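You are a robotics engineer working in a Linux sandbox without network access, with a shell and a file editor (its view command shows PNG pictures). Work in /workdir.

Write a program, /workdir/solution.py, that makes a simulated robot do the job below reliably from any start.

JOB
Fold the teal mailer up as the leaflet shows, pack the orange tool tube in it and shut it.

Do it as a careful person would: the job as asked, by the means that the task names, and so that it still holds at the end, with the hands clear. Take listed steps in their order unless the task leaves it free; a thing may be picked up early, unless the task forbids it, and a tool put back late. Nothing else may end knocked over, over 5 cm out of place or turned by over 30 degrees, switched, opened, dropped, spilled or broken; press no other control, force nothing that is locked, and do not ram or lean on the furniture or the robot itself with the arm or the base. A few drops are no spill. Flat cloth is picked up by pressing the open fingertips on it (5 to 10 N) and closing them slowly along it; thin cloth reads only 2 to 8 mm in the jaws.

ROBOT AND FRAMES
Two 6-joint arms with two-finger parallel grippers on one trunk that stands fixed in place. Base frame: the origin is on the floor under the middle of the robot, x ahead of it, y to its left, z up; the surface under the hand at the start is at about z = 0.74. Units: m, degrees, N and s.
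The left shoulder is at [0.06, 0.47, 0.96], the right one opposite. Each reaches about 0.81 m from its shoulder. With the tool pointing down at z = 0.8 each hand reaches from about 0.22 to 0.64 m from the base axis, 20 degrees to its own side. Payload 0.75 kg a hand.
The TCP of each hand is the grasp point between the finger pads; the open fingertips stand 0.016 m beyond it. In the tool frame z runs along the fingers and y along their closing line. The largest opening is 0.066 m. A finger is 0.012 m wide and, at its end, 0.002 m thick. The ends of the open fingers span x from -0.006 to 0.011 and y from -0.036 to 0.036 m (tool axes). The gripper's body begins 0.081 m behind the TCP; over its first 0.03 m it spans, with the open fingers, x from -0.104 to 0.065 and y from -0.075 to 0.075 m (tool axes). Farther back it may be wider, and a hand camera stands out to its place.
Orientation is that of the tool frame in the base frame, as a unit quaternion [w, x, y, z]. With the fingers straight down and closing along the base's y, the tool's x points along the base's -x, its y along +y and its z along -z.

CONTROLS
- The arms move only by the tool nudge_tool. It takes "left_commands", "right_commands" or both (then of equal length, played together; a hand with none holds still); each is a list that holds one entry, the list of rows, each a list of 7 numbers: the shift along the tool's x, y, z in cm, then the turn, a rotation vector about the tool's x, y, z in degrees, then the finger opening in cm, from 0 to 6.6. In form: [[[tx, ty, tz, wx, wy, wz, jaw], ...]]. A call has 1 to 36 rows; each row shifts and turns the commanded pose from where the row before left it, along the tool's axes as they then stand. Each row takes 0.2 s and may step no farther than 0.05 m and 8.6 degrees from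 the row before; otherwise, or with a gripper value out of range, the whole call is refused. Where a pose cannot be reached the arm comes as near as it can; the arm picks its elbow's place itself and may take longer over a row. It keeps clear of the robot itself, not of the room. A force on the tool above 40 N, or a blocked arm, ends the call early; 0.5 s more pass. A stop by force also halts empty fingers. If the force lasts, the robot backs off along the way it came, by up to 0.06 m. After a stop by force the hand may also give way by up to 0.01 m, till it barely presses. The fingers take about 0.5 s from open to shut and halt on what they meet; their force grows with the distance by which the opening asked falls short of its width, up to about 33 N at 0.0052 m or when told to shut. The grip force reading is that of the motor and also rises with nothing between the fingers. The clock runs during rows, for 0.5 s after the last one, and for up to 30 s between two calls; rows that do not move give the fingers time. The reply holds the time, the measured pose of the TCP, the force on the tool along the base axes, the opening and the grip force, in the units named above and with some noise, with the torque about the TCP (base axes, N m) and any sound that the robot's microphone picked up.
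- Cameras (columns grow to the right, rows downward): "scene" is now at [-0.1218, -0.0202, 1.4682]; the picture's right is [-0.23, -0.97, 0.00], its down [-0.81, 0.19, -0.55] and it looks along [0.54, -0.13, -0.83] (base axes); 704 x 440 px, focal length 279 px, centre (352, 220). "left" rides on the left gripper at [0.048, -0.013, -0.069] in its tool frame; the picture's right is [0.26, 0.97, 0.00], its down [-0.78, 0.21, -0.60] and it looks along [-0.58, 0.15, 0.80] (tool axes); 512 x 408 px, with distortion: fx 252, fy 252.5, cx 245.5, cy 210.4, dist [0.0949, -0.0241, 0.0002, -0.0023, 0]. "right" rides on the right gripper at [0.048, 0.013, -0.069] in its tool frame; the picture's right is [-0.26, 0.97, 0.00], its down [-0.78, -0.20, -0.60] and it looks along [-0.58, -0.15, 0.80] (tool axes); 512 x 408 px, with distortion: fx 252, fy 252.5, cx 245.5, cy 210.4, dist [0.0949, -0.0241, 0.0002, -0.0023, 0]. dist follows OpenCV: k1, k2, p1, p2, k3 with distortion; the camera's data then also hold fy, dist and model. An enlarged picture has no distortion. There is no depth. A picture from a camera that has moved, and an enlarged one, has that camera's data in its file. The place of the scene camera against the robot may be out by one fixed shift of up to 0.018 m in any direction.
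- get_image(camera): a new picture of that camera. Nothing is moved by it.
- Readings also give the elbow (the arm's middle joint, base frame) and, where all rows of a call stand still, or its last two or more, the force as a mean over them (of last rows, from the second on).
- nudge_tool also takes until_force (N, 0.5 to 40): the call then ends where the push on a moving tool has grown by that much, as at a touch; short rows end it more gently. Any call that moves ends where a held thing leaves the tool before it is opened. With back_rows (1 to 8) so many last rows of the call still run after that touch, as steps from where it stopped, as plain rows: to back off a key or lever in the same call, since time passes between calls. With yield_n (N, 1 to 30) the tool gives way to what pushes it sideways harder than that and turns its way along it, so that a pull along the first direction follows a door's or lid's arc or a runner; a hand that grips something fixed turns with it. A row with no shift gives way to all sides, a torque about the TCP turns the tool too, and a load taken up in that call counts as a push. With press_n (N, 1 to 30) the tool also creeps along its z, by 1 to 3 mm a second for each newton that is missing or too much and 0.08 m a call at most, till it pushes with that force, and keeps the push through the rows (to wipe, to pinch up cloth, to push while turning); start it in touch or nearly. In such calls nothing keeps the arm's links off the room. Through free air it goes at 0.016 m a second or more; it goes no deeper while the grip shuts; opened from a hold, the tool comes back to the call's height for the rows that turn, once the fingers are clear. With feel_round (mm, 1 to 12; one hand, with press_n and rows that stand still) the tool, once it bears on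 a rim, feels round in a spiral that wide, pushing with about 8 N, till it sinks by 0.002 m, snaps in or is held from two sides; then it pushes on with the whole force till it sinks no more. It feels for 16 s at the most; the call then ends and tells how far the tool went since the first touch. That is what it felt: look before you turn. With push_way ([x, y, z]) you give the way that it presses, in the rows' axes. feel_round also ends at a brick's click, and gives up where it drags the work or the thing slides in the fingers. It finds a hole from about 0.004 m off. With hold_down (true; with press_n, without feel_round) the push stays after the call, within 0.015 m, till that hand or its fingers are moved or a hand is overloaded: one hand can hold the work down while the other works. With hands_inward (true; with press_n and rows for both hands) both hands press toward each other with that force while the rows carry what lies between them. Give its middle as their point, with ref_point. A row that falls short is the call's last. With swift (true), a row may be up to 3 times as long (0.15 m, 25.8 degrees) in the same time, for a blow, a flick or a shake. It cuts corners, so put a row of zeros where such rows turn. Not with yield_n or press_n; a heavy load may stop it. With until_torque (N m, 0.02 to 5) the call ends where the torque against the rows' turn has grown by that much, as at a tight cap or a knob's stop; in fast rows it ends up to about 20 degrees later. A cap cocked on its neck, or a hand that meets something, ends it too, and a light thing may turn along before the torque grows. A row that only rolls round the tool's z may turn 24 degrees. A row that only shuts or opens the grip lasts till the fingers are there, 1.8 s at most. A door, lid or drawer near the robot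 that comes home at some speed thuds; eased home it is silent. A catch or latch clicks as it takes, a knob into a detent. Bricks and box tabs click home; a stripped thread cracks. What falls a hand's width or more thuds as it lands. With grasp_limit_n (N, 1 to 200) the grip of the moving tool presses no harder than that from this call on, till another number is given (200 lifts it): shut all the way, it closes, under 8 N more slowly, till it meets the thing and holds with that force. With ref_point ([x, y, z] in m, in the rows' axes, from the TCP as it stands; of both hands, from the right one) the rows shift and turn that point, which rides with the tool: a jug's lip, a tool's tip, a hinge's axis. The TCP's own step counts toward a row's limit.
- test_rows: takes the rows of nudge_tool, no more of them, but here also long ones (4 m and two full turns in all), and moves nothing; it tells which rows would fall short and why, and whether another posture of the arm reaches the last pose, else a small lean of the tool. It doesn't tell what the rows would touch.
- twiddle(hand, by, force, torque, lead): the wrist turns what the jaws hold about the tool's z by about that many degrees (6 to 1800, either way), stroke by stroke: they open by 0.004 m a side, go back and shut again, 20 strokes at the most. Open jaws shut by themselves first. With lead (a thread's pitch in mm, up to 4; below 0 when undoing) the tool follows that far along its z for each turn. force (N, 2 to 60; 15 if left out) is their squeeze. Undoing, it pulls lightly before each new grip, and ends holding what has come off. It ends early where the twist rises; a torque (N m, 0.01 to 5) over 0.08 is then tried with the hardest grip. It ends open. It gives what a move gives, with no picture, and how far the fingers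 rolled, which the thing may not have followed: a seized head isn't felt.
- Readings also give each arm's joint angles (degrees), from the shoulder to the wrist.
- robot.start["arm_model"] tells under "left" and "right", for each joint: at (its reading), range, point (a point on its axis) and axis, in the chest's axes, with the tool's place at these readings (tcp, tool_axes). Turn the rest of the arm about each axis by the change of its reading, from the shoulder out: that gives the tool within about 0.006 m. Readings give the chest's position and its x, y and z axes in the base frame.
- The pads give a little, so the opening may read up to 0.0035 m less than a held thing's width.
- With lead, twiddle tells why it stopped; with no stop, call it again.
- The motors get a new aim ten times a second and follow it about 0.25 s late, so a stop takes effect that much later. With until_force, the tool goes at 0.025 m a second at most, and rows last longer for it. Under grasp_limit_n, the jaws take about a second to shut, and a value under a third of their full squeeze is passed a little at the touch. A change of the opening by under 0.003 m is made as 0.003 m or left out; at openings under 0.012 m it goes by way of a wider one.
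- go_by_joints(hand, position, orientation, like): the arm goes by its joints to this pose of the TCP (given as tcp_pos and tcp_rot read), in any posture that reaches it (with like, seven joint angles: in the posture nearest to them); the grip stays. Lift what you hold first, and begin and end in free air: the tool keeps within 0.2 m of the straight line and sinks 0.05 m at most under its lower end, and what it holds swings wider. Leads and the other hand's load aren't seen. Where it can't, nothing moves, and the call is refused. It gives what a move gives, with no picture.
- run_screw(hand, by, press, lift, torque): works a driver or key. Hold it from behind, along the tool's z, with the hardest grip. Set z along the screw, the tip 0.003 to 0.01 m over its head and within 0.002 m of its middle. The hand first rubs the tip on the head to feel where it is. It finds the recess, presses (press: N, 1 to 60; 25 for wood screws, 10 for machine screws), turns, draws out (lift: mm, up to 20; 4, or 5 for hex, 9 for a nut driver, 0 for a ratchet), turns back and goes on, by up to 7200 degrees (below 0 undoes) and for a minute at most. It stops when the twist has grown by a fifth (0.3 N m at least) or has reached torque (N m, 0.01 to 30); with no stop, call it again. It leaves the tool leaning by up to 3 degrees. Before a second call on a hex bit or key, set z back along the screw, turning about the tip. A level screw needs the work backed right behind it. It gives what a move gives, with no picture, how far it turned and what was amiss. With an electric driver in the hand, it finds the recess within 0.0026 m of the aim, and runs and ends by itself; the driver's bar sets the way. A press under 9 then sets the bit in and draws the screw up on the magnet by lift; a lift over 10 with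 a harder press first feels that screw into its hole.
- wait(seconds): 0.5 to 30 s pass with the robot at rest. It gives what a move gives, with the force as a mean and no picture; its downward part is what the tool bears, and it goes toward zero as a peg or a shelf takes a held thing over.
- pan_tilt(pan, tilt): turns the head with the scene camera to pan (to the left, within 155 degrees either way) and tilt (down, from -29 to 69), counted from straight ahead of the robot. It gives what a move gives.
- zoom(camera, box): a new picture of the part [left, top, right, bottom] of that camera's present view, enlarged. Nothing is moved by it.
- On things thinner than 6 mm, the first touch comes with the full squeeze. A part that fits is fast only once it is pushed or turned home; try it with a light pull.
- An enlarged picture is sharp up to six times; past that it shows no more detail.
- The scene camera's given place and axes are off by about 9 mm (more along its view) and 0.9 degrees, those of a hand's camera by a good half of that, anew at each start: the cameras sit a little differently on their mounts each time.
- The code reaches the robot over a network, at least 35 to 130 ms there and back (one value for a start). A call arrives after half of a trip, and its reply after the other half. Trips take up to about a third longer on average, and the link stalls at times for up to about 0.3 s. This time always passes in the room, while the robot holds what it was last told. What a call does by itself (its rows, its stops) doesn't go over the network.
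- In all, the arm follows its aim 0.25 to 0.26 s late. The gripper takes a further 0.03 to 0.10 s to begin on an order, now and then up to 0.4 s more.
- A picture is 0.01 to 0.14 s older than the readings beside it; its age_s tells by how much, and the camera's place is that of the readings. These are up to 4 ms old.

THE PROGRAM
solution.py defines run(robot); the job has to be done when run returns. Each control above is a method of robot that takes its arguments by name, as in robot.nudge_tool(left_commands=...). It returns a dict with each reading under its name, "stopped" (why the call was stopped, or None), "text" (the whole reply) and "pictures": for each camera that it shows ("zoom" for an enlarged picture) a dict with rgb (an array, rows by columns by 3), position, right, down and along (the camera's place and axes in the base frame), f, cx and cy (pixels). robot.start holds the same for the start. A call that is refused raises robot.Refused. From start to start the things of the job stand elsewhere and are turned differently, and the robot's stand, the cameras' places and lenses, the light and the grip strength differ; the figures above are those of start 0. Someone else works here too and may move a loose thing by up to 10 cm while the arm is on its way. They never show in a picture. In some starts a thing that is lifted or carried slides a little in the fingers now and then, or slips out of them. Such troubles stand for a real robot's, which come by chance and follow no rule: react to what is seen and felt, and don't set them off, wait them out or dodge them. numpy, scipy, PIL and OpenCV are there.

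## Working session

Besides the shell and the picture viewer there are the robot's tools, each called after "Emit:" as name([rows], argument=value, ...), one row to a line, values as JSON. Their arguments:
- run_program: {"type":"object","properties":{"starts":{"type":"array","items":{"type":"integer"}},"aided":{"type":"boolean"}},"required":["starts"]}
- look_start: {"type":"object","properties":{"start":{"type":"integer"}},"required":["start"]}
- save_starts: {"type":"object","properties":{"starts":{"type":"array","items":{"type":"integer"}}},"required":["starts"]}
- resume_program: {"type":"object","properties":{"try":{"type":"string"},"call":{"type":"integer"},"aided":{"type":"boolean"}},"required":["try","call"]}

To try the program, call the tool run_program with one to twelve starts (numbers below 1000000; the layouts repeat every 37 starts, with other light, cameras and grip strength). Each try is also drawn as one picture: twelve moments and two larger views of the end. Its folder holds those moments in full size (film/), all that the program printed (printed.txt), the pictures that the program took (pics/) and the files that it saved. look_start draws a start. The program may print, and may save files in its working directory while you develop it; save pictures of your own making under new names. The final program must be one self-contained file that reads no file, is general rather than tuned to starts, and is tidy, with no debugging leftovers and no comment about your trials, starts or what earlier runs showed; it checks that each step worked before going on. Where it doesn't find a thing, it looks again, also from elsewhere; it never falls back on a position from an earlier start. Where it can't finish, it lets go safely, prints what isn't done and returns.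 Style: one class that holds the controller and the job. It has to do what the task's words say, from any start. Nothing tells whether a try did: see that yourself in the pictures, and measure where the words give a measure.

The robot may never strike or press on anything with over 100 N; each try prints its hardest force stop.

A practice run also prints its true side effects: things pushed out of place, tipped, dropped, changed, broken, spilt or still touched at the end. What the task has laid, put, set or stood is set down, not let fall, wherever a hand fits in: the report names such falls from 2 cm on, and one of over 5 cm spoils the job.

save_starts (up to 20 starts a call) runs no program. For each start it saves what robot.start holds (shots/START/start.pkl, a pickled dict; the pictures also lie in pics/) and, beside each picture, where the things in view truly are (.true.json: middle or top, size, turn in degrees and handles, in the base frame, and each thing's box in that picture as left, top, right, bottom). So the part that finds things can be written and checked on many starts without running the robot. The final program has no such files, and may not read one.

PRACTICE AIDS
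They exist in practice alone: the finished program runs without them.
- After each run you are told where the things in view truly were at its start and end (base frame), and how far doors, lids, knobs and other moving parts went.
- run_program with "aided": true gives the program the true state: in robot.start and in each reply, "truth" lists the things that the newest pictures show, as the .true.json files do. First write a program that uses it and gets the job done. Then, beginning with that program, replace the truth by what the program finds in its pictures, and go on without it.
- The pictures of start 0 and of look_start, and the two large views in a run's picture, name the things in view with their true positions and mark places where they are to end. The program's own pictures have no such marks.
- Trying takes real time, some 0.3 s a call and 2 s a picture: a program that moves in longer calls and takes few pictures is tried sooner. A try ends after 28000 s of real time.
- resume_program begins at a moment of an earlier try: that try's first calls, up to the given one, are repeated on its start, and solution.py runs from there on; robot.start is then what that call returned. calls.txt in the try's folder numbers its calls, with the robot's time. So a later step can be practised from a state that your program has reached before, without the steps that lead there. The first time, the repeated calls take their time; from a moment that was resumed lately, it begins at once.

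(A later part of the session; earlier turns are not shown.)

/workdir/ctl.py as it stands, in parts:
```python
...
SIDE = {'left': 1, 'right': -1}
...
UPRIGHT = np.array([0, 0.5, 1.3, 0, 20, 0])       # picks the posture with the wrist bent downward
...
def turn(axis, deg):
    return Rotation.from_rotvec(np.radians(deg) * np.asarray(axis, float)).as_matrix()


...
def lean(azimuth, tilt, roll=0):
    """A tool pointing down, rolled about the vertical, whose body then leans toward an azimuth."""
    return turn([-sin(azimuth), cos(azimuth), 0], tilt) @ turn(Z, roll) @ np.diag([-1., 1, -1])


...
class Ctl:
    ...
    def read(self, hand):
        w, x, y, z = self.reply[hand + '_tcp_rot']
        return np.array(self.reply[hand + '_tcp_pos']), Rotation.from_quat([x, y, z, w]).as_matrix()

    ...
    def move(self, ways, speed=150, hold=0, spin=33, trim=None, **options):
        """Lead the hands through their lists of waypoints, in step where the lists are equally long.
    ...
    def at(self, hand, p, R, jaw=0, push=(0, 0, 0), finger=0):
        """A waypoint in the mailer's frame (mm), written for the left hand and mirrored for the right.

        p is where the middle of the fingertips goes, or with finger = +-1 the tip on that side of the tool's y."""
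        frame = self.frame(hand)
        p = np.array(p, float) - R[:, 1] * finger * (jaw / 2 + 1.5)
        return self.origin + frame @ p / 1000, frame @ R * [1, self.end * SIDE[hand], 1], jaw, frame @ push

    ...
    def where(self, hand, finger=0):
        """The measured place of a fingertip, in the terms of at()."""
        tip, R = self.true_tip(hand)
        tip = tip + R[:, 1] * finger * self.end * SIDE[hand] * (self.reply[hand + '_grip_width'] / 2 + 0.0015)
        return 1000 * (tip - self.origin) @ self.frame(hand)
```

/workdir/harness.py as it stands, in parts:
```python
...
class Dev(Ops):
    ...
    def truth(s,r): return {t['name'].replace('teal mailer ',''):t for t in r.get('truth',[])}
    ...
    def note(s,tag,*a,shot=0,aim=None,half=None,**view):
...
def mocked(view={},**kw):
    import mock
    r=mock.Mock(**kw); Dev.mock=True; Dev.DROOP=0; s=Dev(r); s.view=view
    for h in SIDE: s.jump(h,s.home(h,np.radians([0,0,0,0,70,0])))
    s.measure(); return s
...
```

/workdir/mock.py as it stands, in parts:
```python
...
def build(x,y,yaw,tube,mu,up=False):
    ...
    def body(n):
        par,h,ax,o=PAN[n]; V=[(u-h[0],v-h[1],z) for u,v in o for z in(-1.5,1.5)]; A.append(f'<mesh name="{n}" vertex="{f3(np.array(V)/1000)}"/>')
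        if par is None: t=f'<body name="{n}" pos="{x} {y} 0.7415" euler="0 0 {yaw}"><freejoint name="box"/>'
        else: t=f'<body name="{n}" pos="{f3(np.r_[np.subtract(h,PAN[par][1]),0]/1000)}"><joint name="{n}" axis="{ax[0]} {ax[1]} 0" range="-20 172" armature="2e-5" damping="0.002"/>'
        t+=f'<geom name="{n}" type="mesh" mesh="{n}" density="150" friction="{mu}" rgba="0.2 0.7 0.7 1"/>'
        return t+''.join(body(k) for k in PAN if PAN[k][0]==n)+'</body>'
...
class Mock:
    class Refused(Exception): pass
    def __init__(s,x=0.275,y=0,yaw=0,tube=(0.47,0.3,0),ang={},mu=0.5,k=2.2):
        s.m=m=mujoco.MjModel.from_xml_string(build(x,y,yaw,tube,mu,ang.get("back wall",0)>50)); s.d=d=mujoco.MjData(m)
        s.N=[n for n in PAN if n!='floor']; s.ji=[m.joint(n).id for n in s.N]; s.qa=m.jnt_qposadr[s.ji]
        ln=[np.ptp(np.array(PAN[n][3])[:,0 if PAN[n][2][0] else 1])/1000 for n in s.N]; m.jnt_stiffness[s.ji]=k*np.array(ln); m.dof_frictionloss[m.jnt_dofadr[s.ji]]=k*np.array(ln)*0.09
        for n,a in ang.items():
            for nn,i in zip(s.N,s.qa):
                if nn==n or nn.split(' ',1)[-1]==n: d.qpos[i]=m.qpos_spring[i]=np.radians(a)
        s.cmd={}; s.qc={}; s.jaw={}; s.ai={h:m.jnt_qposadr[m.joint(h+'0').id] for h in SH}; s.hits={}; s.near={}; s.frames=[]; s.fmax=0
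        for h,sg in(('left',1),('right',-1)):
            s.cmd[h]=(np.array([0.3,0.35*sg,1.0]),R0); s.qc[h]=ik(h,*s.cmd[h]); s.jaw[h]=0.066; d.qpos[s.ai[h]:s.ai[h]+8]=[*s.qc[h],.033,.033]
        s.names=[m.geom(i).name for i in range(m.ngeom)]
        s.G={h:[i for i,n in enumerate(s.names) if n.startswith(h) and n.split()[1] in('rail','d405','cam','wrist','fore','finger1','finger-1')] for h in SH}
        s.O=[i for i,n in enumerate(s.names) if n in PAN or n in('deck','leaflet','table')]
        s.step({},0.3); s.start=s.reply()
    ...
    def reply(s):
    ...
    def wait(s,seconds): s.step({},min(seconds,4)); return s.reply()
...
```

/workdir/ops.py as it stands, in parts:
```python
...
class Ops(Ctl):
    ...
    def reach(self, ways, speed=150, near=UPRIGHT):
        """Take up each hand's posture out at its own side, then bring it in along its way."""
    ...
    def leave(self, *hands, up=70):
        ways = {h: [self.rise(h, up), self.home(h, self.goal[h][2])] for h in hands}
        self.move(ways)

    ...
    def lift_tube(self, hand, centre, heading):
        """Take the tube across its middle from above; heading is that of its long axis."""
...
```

```bash
cd /workdir
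python - <<'E'
t=open('/workdir/ops.py').read()
t+='''
    def pack_tube(self, hand):
        R = lean(150, 12, -90)
        spot = lambda z, jaw=0: self.at(hand, (-12, 0, z), R, jaw)
        self.move({hand: [self.at(hand, (-20, 150, 130), R), spot(110), spot(30)]}, 100)
        self.move({hand: [spot(10)]}, 30, 2)
        self.note('down', *self.where(hand), shot=1)
        self.move({hand: [spot(10, 36)]}, hold=2)
        self.move({hand: [spot(100, 36), self.at(hand, (-30, 170, 130), R, 36)]}, 100)
        self.leave(hand, up=10)
        self.note('packed', shot=1)

    def hold_lid(self, hand):
        R = turn(-Y, 90) @ turn(Z, -20) @ lean(90, 90)
        way = lambda v, z, jaw: self.at(hand, (57, v, z), R, jaw)
        self.reach({hand: [way(200, 180, 50), way(140, 160, 50)]}, near=-UPRIGHT)
        self.move({hand: [way(64, 135, 50)]}, 80)
        self.move({hand: [way(64, 135, 0)]}, hold=3)
        self.note('lid held', *self.where(hand), 1000 * self.reply[hand + '_grip_width'], shot=1)

    def fold_tuck(self, hand, last=0, dwell=1):
        R = lean(90, 20, -90)
        way = lambda n, out, jaw, finger=1: self.at(hand, (56.5 - n, -10, 164 + out), R, jaw, finger=finger)
        self.reach({hand: [self.at(hand, (70, 150, 250), R), way(-14, 70, 0)]})
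        for a in ((-14, 36, 0), (4, 38, 14), (19, 33, 30), (29, 23, 42), (32, 9, 46), (30, -5, 44), (22, -17, 36)):
            self.move({hand: [way(*a)]}, 35, 1)
            self.note('tuck', shot=1)
        self.move({hand: [way(3 + last, -20, last)]}, hold=3)
        self.note('pinched', *self.where(hand), 1000 * self.reply[hand + '_grip_width'], shot=1)
        self.reply = self.robot.wait(seconds=dwell)
        self.move({hand: [way(22, -17, 36), way(28, 8, 36), way(26, 60, 36), self.at(hand, (50, 150, 250), R, 36)]}, 60)
        self.leave(hand, up=5)
        self.note('end', shot=1)

    def fold_wings(self, last=0):
        R = turn(-Y, 90) @ turn(Z, -15) @ lean(90, 90)

        def both(*points):
            return {h: [self.at(h, (56.5 - n, 82.5 + out, z), R, jaw, finger=-1) for n, out, jaw, z in points] for h in SIDE}

        self.reach(both((-12, 120, 0, 160), (-14, 70, 0, 135)), near=-UPRIGHT)
        for a in ((-12, 36, 0), (10, 38, 14), (26, 33, 30), (34, 22, 42), (34, 8, 46), (30, -5, 44), (22, -16, 36)):
            self.move(both((*a, 122)), 35, 1)
            self.note('wing', shot=1)
        self.move(both((3 + last, -17, last, 122)), hold=3)
        self.note('pinched', *(1000 * self.reply[h + '_grip_width'] for h in SIDE), shot=1)
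        self.move(both((22, -16, 36, 122), (28, 10, 36, 124), (26, 70, 36, 140)), 60)
        self.leave(*SIDE, up=30)
        self.note('end', shot=1)
'''
open('/workdir/ops.py','w').write(t)
t=open('/workdir/mock.py').read()
t=t.replace("        s.cmd={}; s.qc={}","        for n,i,j in zip(s.N,s.qa,s.ji):\n            if built and ('wall' in n or 'ear' in n): m.jnt_stiffness[j]*=60; m.dof_damping[m.jnt_dofadr[j]]=0.5; d.qpos[i]=m.qpos_spring[i]=np.pi/2\n        s.built=built; s.cmd={}; s.qc={}").replace("mu=0.5,k=2.2):","mu=0.5,k=2.2,built=False):")
t=t.replace('ang.get("back wall",0)>50)','built or ang.get("back wall",0)>50)').replace('range="-20 172" armature="2e-5" damping="0.002"','range="-80 172" armature="2e-5" damping="0.02"')
open('/workdir/mock.py','w').write(t)
E
cat > m1.py <<'E'
from harness import *
s=mocked(dict(az=250,el=20,half=0.22,at=(0.40,0.0,0.87)),x=0.385,y=0,yaw=0,tube=(.48,.31,0),built=True); s.robot.m.geom('leaflet').pos[0]=0.595; s.qh='left'
s.truth=lambda r:{k:v for k,v in Dev.truth(s,r).items() if 'wall' not in k and 'ear' not in k}
try:
    s.lift_tube('left',(.48,.31),0); s.pack_tube('left'); s.hold_lid('right'); s.fold_tuck('left'); s.move({'right':[s.at('right',(57,64,135),turn(-Y, 90) @ turn(Z, -20) @ lean(90, 90),40),s.at('right',(57,160,160),turn(-Y, 90) @ turn(Z, -20) @ lean(90, 90),40)]}); s.leave('right'); s.fold_wings()
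except Trouble as e: print(e)
E
python m1.py | cut -c1-300
```

```text
tube 26.9 |  | M[0 0 0] 0 t0 lerr[-3 -1 -4] rerr[ 3 -1 -3] T[0 0 0] [L f1|tube 15] [L f-1|tube 15] [-21  37  94   0  48 -21]
down -10.1 -0.0 12.0 |  | M[0 0 0] 0 t0 lerr[2 0 2] rerr[ 3 -1 -3] T[1 0 9] [L f1|tube 16] [L f-1|tube 17] [front|L f-1 8] [floor|tube 4] NEAR [L rail|tuck flap 8] [L rail|lid 5] [-59  50  70   7  50  27]
packed  |  | M[-7  1  0] 0 t0 rerr[ 3 -1 -3] T[0 0 1] [floor|tube 1] [L f1|tube 16] [L f-1|tube 16] [front|L f-1 6] NEAR [L rail|lid -0] [L rail|tuck flap 1] [-15  -5 112   5  47  39]
lid held 58.2 62.9 131.9 2.7 | l=-2 | M[-3 -1  0] 2 t0 lerr[1 0 9] rerr[ 1  1 -3] T[ 0 -1  4] [lid|R f1 16] [lid|R f-1 15] [-15  -5 112   5  47  39]
the left hand cannot reach [ 0.454 -0.01   0.974]
```

```bash
cd /workdir && ls && wc -l *.py && cat ctl.py
```

```text
__pycache__
cal.pkl
cal2.pkl
cal3.pkl
core.py
ctl.py
dev.py
flat.png
harness.py
kin.py
last.sh
m.png
m1.py
m2.py
mock.py
mont.py
o.txt
ops.py
ops_v1.py
pics
plot.py
runs
shots
solution.py
start0
t1.py
t10.py
t11.py
t12.py
t2.py
t3.py
t4.py
t5.py
t6.py
t7.py
t8.py
t9.py
views.pkl
vis.py
  124 core.py
  256 ctl.py
   72 dev.py
   93 harness.py
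   31 kin.py
    6 m1.py
   12 m2.py
  137 mock.py
   14 mont.py
  312 ops.py
  264 ops_v1.py
    5 plot.py
    6 solution.py
   29 t1.py
   10 t10.py
   32 t11.py
   11 t12.py
   25 t2.py
   39 t3.py
   16 t4.py
   38 t5.py
   12 t6.py
   16 t7.py
   15 t8.py
   17 t9.py
   59 vis.py
 1651 total
import numpy as np
from scipy.spatial.transform import Rotation

SIDE = {'left': 1, 'right': -1}
TABLE = 0.74
TIP = np.array([0.0047, 0, 0.016])           # middle of the fingertips, tool frame
SERVO = np.array([130, 220, 250, 35, 125, 10.])   # joint stiffness, N m / rad
MOST_TRIM = np.radians([4, 2.5, 2, 7, 2.5, 5])
Q_LOW = np.radians([-175, -104, 2, -175, -105, -175])
Q_HIGH = np.radians([175, 70, 178, 175, 126, 175])
UPRIGHT = np.array([0, 0.5, 1.3, 0, 20, 0])       # picks the posture with the wrist bent downward
READ_SIGN = {'left': np.array([-1, 1, 1, -1, 1, -1]), 'right': np.ones(6)}
FLANGE = np.array([[0, 0, 1], [0, 1, 0], [-1, 0, 0.]])
X, Y, Z = np.eye(3)


def cos(deg):
    return np.cos(np.radians(deg))


def sin(deg):
    return np.sin(np.radians(deg))


def turn(axis, deg):
    return Rotation.from_rotvec(np.radians(deg) * np.asarray(axis, float)).as_matrix()


def rotvec(R):
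    return Rotation.from_matrix(R).as_rotvec()


def lean(azimuth, tilt, roll=0):
    """A tool pointing down, rolled about the vertical, whose body then leans toward an azimuth."""
    return turn([-sin(azimuth), cos(azimuth), 0], tilt) @ turn(Z, roll) @ np.diag([-1., 1, -1])


def shoulder(hand):
    return np.array([0.06, 0.47 * SIDE[hand], 0.96])


def forward(hand, q):
    """TCP position and axes, and each joint's axis and a point on it."""
    d = np.degrees(q)
    waist = turn(Z, d[0])
    upper = waist @ turn(Y, d[1])
    fore = upper @ turn(Y, d[2] - 90)
    twist = fore @ turn(X, d[3])
    bend = twist @ turn(Y, d[4])
    elbow = shoulder(hand) + upper @ [0.06, 0, 0.3]
    wrist = elbow + 0.3 * fore[:, 0]
    axes = np.array([Z, upper[:, 1], fore[:, 1], fore[:, 0], twist[:, 1], bend[:, 0]])
    points = np.array([shoulder(hand), shoulder(hand), elbow, wrist, wrist, wrist])
    return wrist + 0.2 * bend[:, 0], bend @ turn(X, d[5]) @ FLANGE, axes, points


def inverse(hand, p, R, near):
    """The joint angles nearest to `near` that put the TCP at p, R; None when out of reach."""
    w = p - 0.2 * R[:, 2] - shoulder(hand)
    a, b, d, crook = np.hypot(0.06, 0.3), 0.3, np.linalg.norm(w), np.arctan2(0.06, 0.3)
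    if d >= a + b:
        return None
    q1 = np.arctan2(w[1], w[0])
    q2 = np.arctan2(np.hypot(w[0], w[1]), w[2]) - np.arccos((a * a + d * d - b * b) / (2 * a * d)) - crook
    q3 = np.pi - np.arccos((a * a + b * b - d * d) / (2 * a * b)) + crook
    N = (turn(Z, np.degrees(q1)) @ turn(Y, np.degrees(q2 + q3) - 90)).T @ R @ FLANGE.T
    q4, q5, q6 = np.arctan2(N[1, 0], -N[2, 0]), np.arccos(np.clip(N[0, 0], -1, 1)), np.arctan2(N[0, 1], N[0, 2])
    both = [np.array([q1, q2, q3, q4, q5, q6]),
            np.array([q1, q2, q3, q4 - np.copysign(np.pi, q4), -q5, q6 - np.copysign(np.pi, q6)])]
    return min(both, key=lambda q: np.abs(q - near).sum())


class Trouble(Exception):
    """A step went wrong."""


class Ctl:
    DROOP = 1

    def __init__(self, robot):
        self.robot, self.reply = robot, robot.start
        self.fault = {h: np.zeros(12) for h in SIDE}     # joint offsets, then shift and turn of the arm's foot
        self.jaw = {h: 66. for h in SIDE}
        self.sent, self.goal, self.push, self.drift, self.trim = {}, {}, {}, {}, {}
        self.origin, self.axes = np.array([0.3, 0, TABLE]), np.eye(3)    # the mailer's frame
        self.end = 1      # -1 mirrors the waypoints from the back of the mailer to its front
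        self.resync()

    # ------------------------------------------------------------------ arms

    def read(self, hand):
        w, x, y, z = self.reply[hand + '_tcp_rot']
        return np.array(self.reply[hand + '_tcp_pos']), Rotation.from_quat([x, y, z, w]).as_matrix()

    def joints(self, hand):
        q = np.radians(np.delete(self.reply[hand + '_joint angles'], 2)) * READ_SIGN[hand]
        fine = inverse(hand, *self.read(hand), q)
        return q if fine is None or np.abs(fine - q).max() > 0.02 else fine

    @staticmethod
    def true_tcp(hand, q, fault):
        p, R = forward(hand, q + fault[:6])[:2]
        foot = Rotation.from_rotvec(fault[9:12]).as_matrix()
        return shoulder(hand) + fault[6:9] + foot @ (p - shoulder(hand)), foot @ R

    def true_tip(self, hand):
        p, R = self.true_tcp(hand, self.joints(hand), self.fault[hand])
        return p + R @ TIP, R

    def solve(self, hand, tip, R, near):
        """The joint readings at which the fingertips truly are at this pose."""
        fault = self.fault[hand]
        foot = Rotation.from_rotvec(fault[9:12]).as_matrix()
        q = inverse(hand, shoulder(hand) + foot.T @ (tip - R @ TIP - fault[6:9] - shoulder(hand)), foot.T @ R, near)
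        if q is None or (q - fault[:6] < Q_LOW).any() or (q - fault[:6] > Q_HIGH).any():
            raise Trouble(f'the {hand} hand cannot reach {tip.round(3)}')
        return q - fault[:6]

    def resync(self):
        """Take the measured poses as the commanded ones, as the robot does after a stop."""
        for h in SIDE:
            self.sent[h] = self.read(h)
            self.goal[h] = (*self.true_tip(h), self.joints(h))
            self.push[h], self.drift[h], self.trim[h] = np.zeros(3), np.zeros(6), np.zeros(6)

    def command(self, hand):
        """The pose to ask for, so that the soft, rubbing joints end at the goal and push as wanted."""
        tip, _, q = self.goal[hand]
        _, R, axes, points = forward(hand, q)
        moment = 0.88 * (points[2] - points[0]) + 1.44 * (points[3] - points[0]) + 0.103 * R[:, 2] - 0.014 * R[:, 0]
        load = 9.81 * np.cross(axes[1], Z) @ moment
        droop = np.array([-0.02, -0.175 * load, -0.35, 0.05, -0.17, -0.08])
        friction = self.drift[hand] * [0.14, 0.52 + 0.075 * load, 0.42, 0.17, 0.18, 0.15]
        give = np.cross(axes, tip - points) @ self.push[hand] / SERVO
        return forward(hand, q + self.trim[hand] + np.radians(self.DROOP * droop + friction) + give)[:2]

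    def row(self, hand):
        (p0, R0), (p, R) = self.sent[hand], self.command(hand)
        step, twist = p - p0, np.degrees(rotvec(R0.T @ R))
        share = 1 / max(1, np.linalg.norm(step) / 0.049, np.linalg.norm(twist) / 8.5)
        self.sent[hand] = p0 + share * step, R0 @ turn(twist, share)
        return [float(a) for a in (*(100 * share * R0.T @ step), *(share * twist), self.jaw[hand] / 10)]

    def jump(self, hand, way, near=UPRIGHT):
        """Go by the joints; this also ties the commanded pose to a known one."""
        tip, R = way[:2]
        q = self.solve(hand, tip, R, near)
        self.drift[hand], self.push[hand], self.trim[hand] = np.sign(q - self.joints(hand)), np.zeros(3), np.zeros(6)
        self.goal[hand] = tip, R, q
        p, R = self.sent[hand] = self.command(hand)
        x, y, z, w = map(float, Rotation.from_matrix(R).as_quat())
        like = np.insert(np.degrees(q) * READ_SIGN[hand], 2, 0)
        self.reply = self.robot.go_by_joints(hand=hand, position=[float(a) for a in p], orientation=[w, x, y, z],
                                             like=[float(a) for a in like])

    def plan(self, ways, speed, spin):
        """Cut each hand's way into steps of one row: (tip, R, joints, jaw, the leg's last jaw, push)."""
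        legs = {}
        for h, way in ways.items():
            last, legs[h] = (*self.goal[h][:2], self.jaw[h], self.push[h]), []
            for point in way:
                twist = np.degrees(rotvec(last[1].T @ point[1]))
                need = max(5000 * np.linalg.norm(point[0] - last[0]) / speed, 5 * np.linalg.norm(twist) / spin,
                           np.linalg.norm(point[3] - last[3]) / 6, abs(point[2] - last[2]) / 22, 1)
                legs[h].append([last, point, twist, int(np.ceil(need - 1e-6))])
                last = point
        if len({len(leg) for leg in legs.values()}) == 1:
            for together in zip(*legs.values()):
                count = max(leg[3] for leg in together)
                for leg in together:
                    leg[3] = count
        steps = {h: [] for h in legs}
        for h in legs:
            q = self.goal[h][2]
            for a, b, twist, count in legs[h]:
                for k in np.arange(1, count + 1) / count:
                    tip, R = a[0] + (b[0] - a[0]) * k, a[1] @ turn(twist, k)
                    q = self.solve(h, tip, R, q)
                    steps[h].append((tip, R, q, a[2] + (b[2] - a[2]) * k, b[2], a[3] + (b[3] - a[3]) * k))
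        return steps

    def move(self, ways, speed=150, hold=0, spin=33, trim=None, **options):
        """Lead the hands through their lists of waypoints, in step where the lists are equally long.

        With trim, that share of the present error is added to what the hands lean against a load; else that fades."""
        steps = self.plan(ways, speed, spin)
        total = max(map(len, steps.values())) + hold
        trims = {h: (self.trim[h], np.zeros(6) if trim is None else
                     np.clip(self.trim[h] + trim * (self.goal[h][2] - self.joints(h)), -MOST_TRIM, MOST_TRIM)) for h in steps}
        first = 0
        while first < total:
            rows = {h: [] for h in steps}
            for h in steps:
                for i in range(first, min(first + 36, total)):
                    tip, R, q, jaw, last_jaw, self.push[h] = steps[h][min(i, len(steps[h]) - 1)]
                    self.drift[h] = np.clip(self.drift[h] + (q - self.goal[h][2]) / 0.002, -1, 1)
                    self.trim[h] = trims[h][0] + (trims[h][1] - trims[h][0]) * min(1, (i + 1) / min(len(steps[h]), 4))
                    self.goal[h] = tip, R, q
                    if abs(jaw - last_jaw) < 3.5 or jaw < 12 and last_jaw < self.jaw[h]:
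                        self.jaw[h] = last_jaw
                    elif abs(jaw - self.jaw[h]) > 3.5 and jaw >= 12:
                        self.jaw[h] = jaw
                    rows[h].append(self.row(h))
            self.reply = self.robot.nudge_tool(**{h + '_commands': [r] for h, r in rows.items()}, **options)
            stop = self.reply['stopped']
            if not stop:
                first += 36
            elif 'left the tool' in stop:      # card that springs off a finger counts as a lost hold: go on from there
                first += int(stop.split()[3]) - 1
                total = max(total, first + 2)
                for h in SIDE:
                    self.sent[h] = self.read(h)
                    steps.setdefault(h, [(*self.goal[h], self.jaw[h], self.jaw[h], self.push[h])])
                    trims.setdefault(h, (self.trim[h], self.trim[h]))
            else:
                self.resync()
                raise Trouble(stop)

    def stay(self, hand):
        return *self.goal[hand][:2], self.jaw[hand], self.push[hand]

    def miss(self, hand):
        return 1000 * np.linalg.norm(self.true_tip(hand)[0] - self.goal[hand][0])

    def shortfall(self, hand, way):
        """The force along a direction that would make up for what the fingertips lag that way."""
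        tip, _, q = self.goal[hand]
        _, _, axes, points = forward(hand, q)
        return way @ (tip - self.true_tip(hand)[0]) / ((np.cross(axes, tip - points) @ way) ** 2 / SERVO).sum()

    def follow(self, hand, way, speed=40, rounds=3):
        """Follow waypoints one call at a time, making up for what the load bends the arm."""
        for point in way:
            self.move({hand: [point]}, speed, 1, 25, trim=0.8)
        for _ in range(rounds):
            if self.miss(hand) > 1.5:
                self.move({hand: [self.stay(hand)]}, hold=1, trim=0.8)

    # ------------------------------------------------------ the mailer's frame

    def at(self, hand, p, R, jaw=0, push=(0, 0, 0), finger=0):
        """A waypoint in the mailer's frame (mm), written for the left hand and mirrored for the right.

        p is where the middle of the fingertips goes, or with finger = +-1 the tip on that side of the tool's y."""
        frame = self.frame(hand)
        p = np.array(p, float) - R[:, 1] * finger * (jaw / 2 + 1.5)
        return self.origin + frame @ p / 1000, frame @ R * [1, self.end * SIDE[hand], 1], jaw, frame @ push

    def frame(self, hand):
        return self.axes * [self.end, SIDE[hand], 1]

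    def where(self, hand, finger=0):
        """The measured place of a fingertip, in the terms of at()."""
        tip, R = self.true_tip(hand)
        tip = tip + R[:, 1] * finger * self.end * SIDE[hand] * (self.reply[hand + '_grip_width'] / 2 + 0.0015)
        return 1000 * (tip - self.origin) @ self.frame(hand)
```

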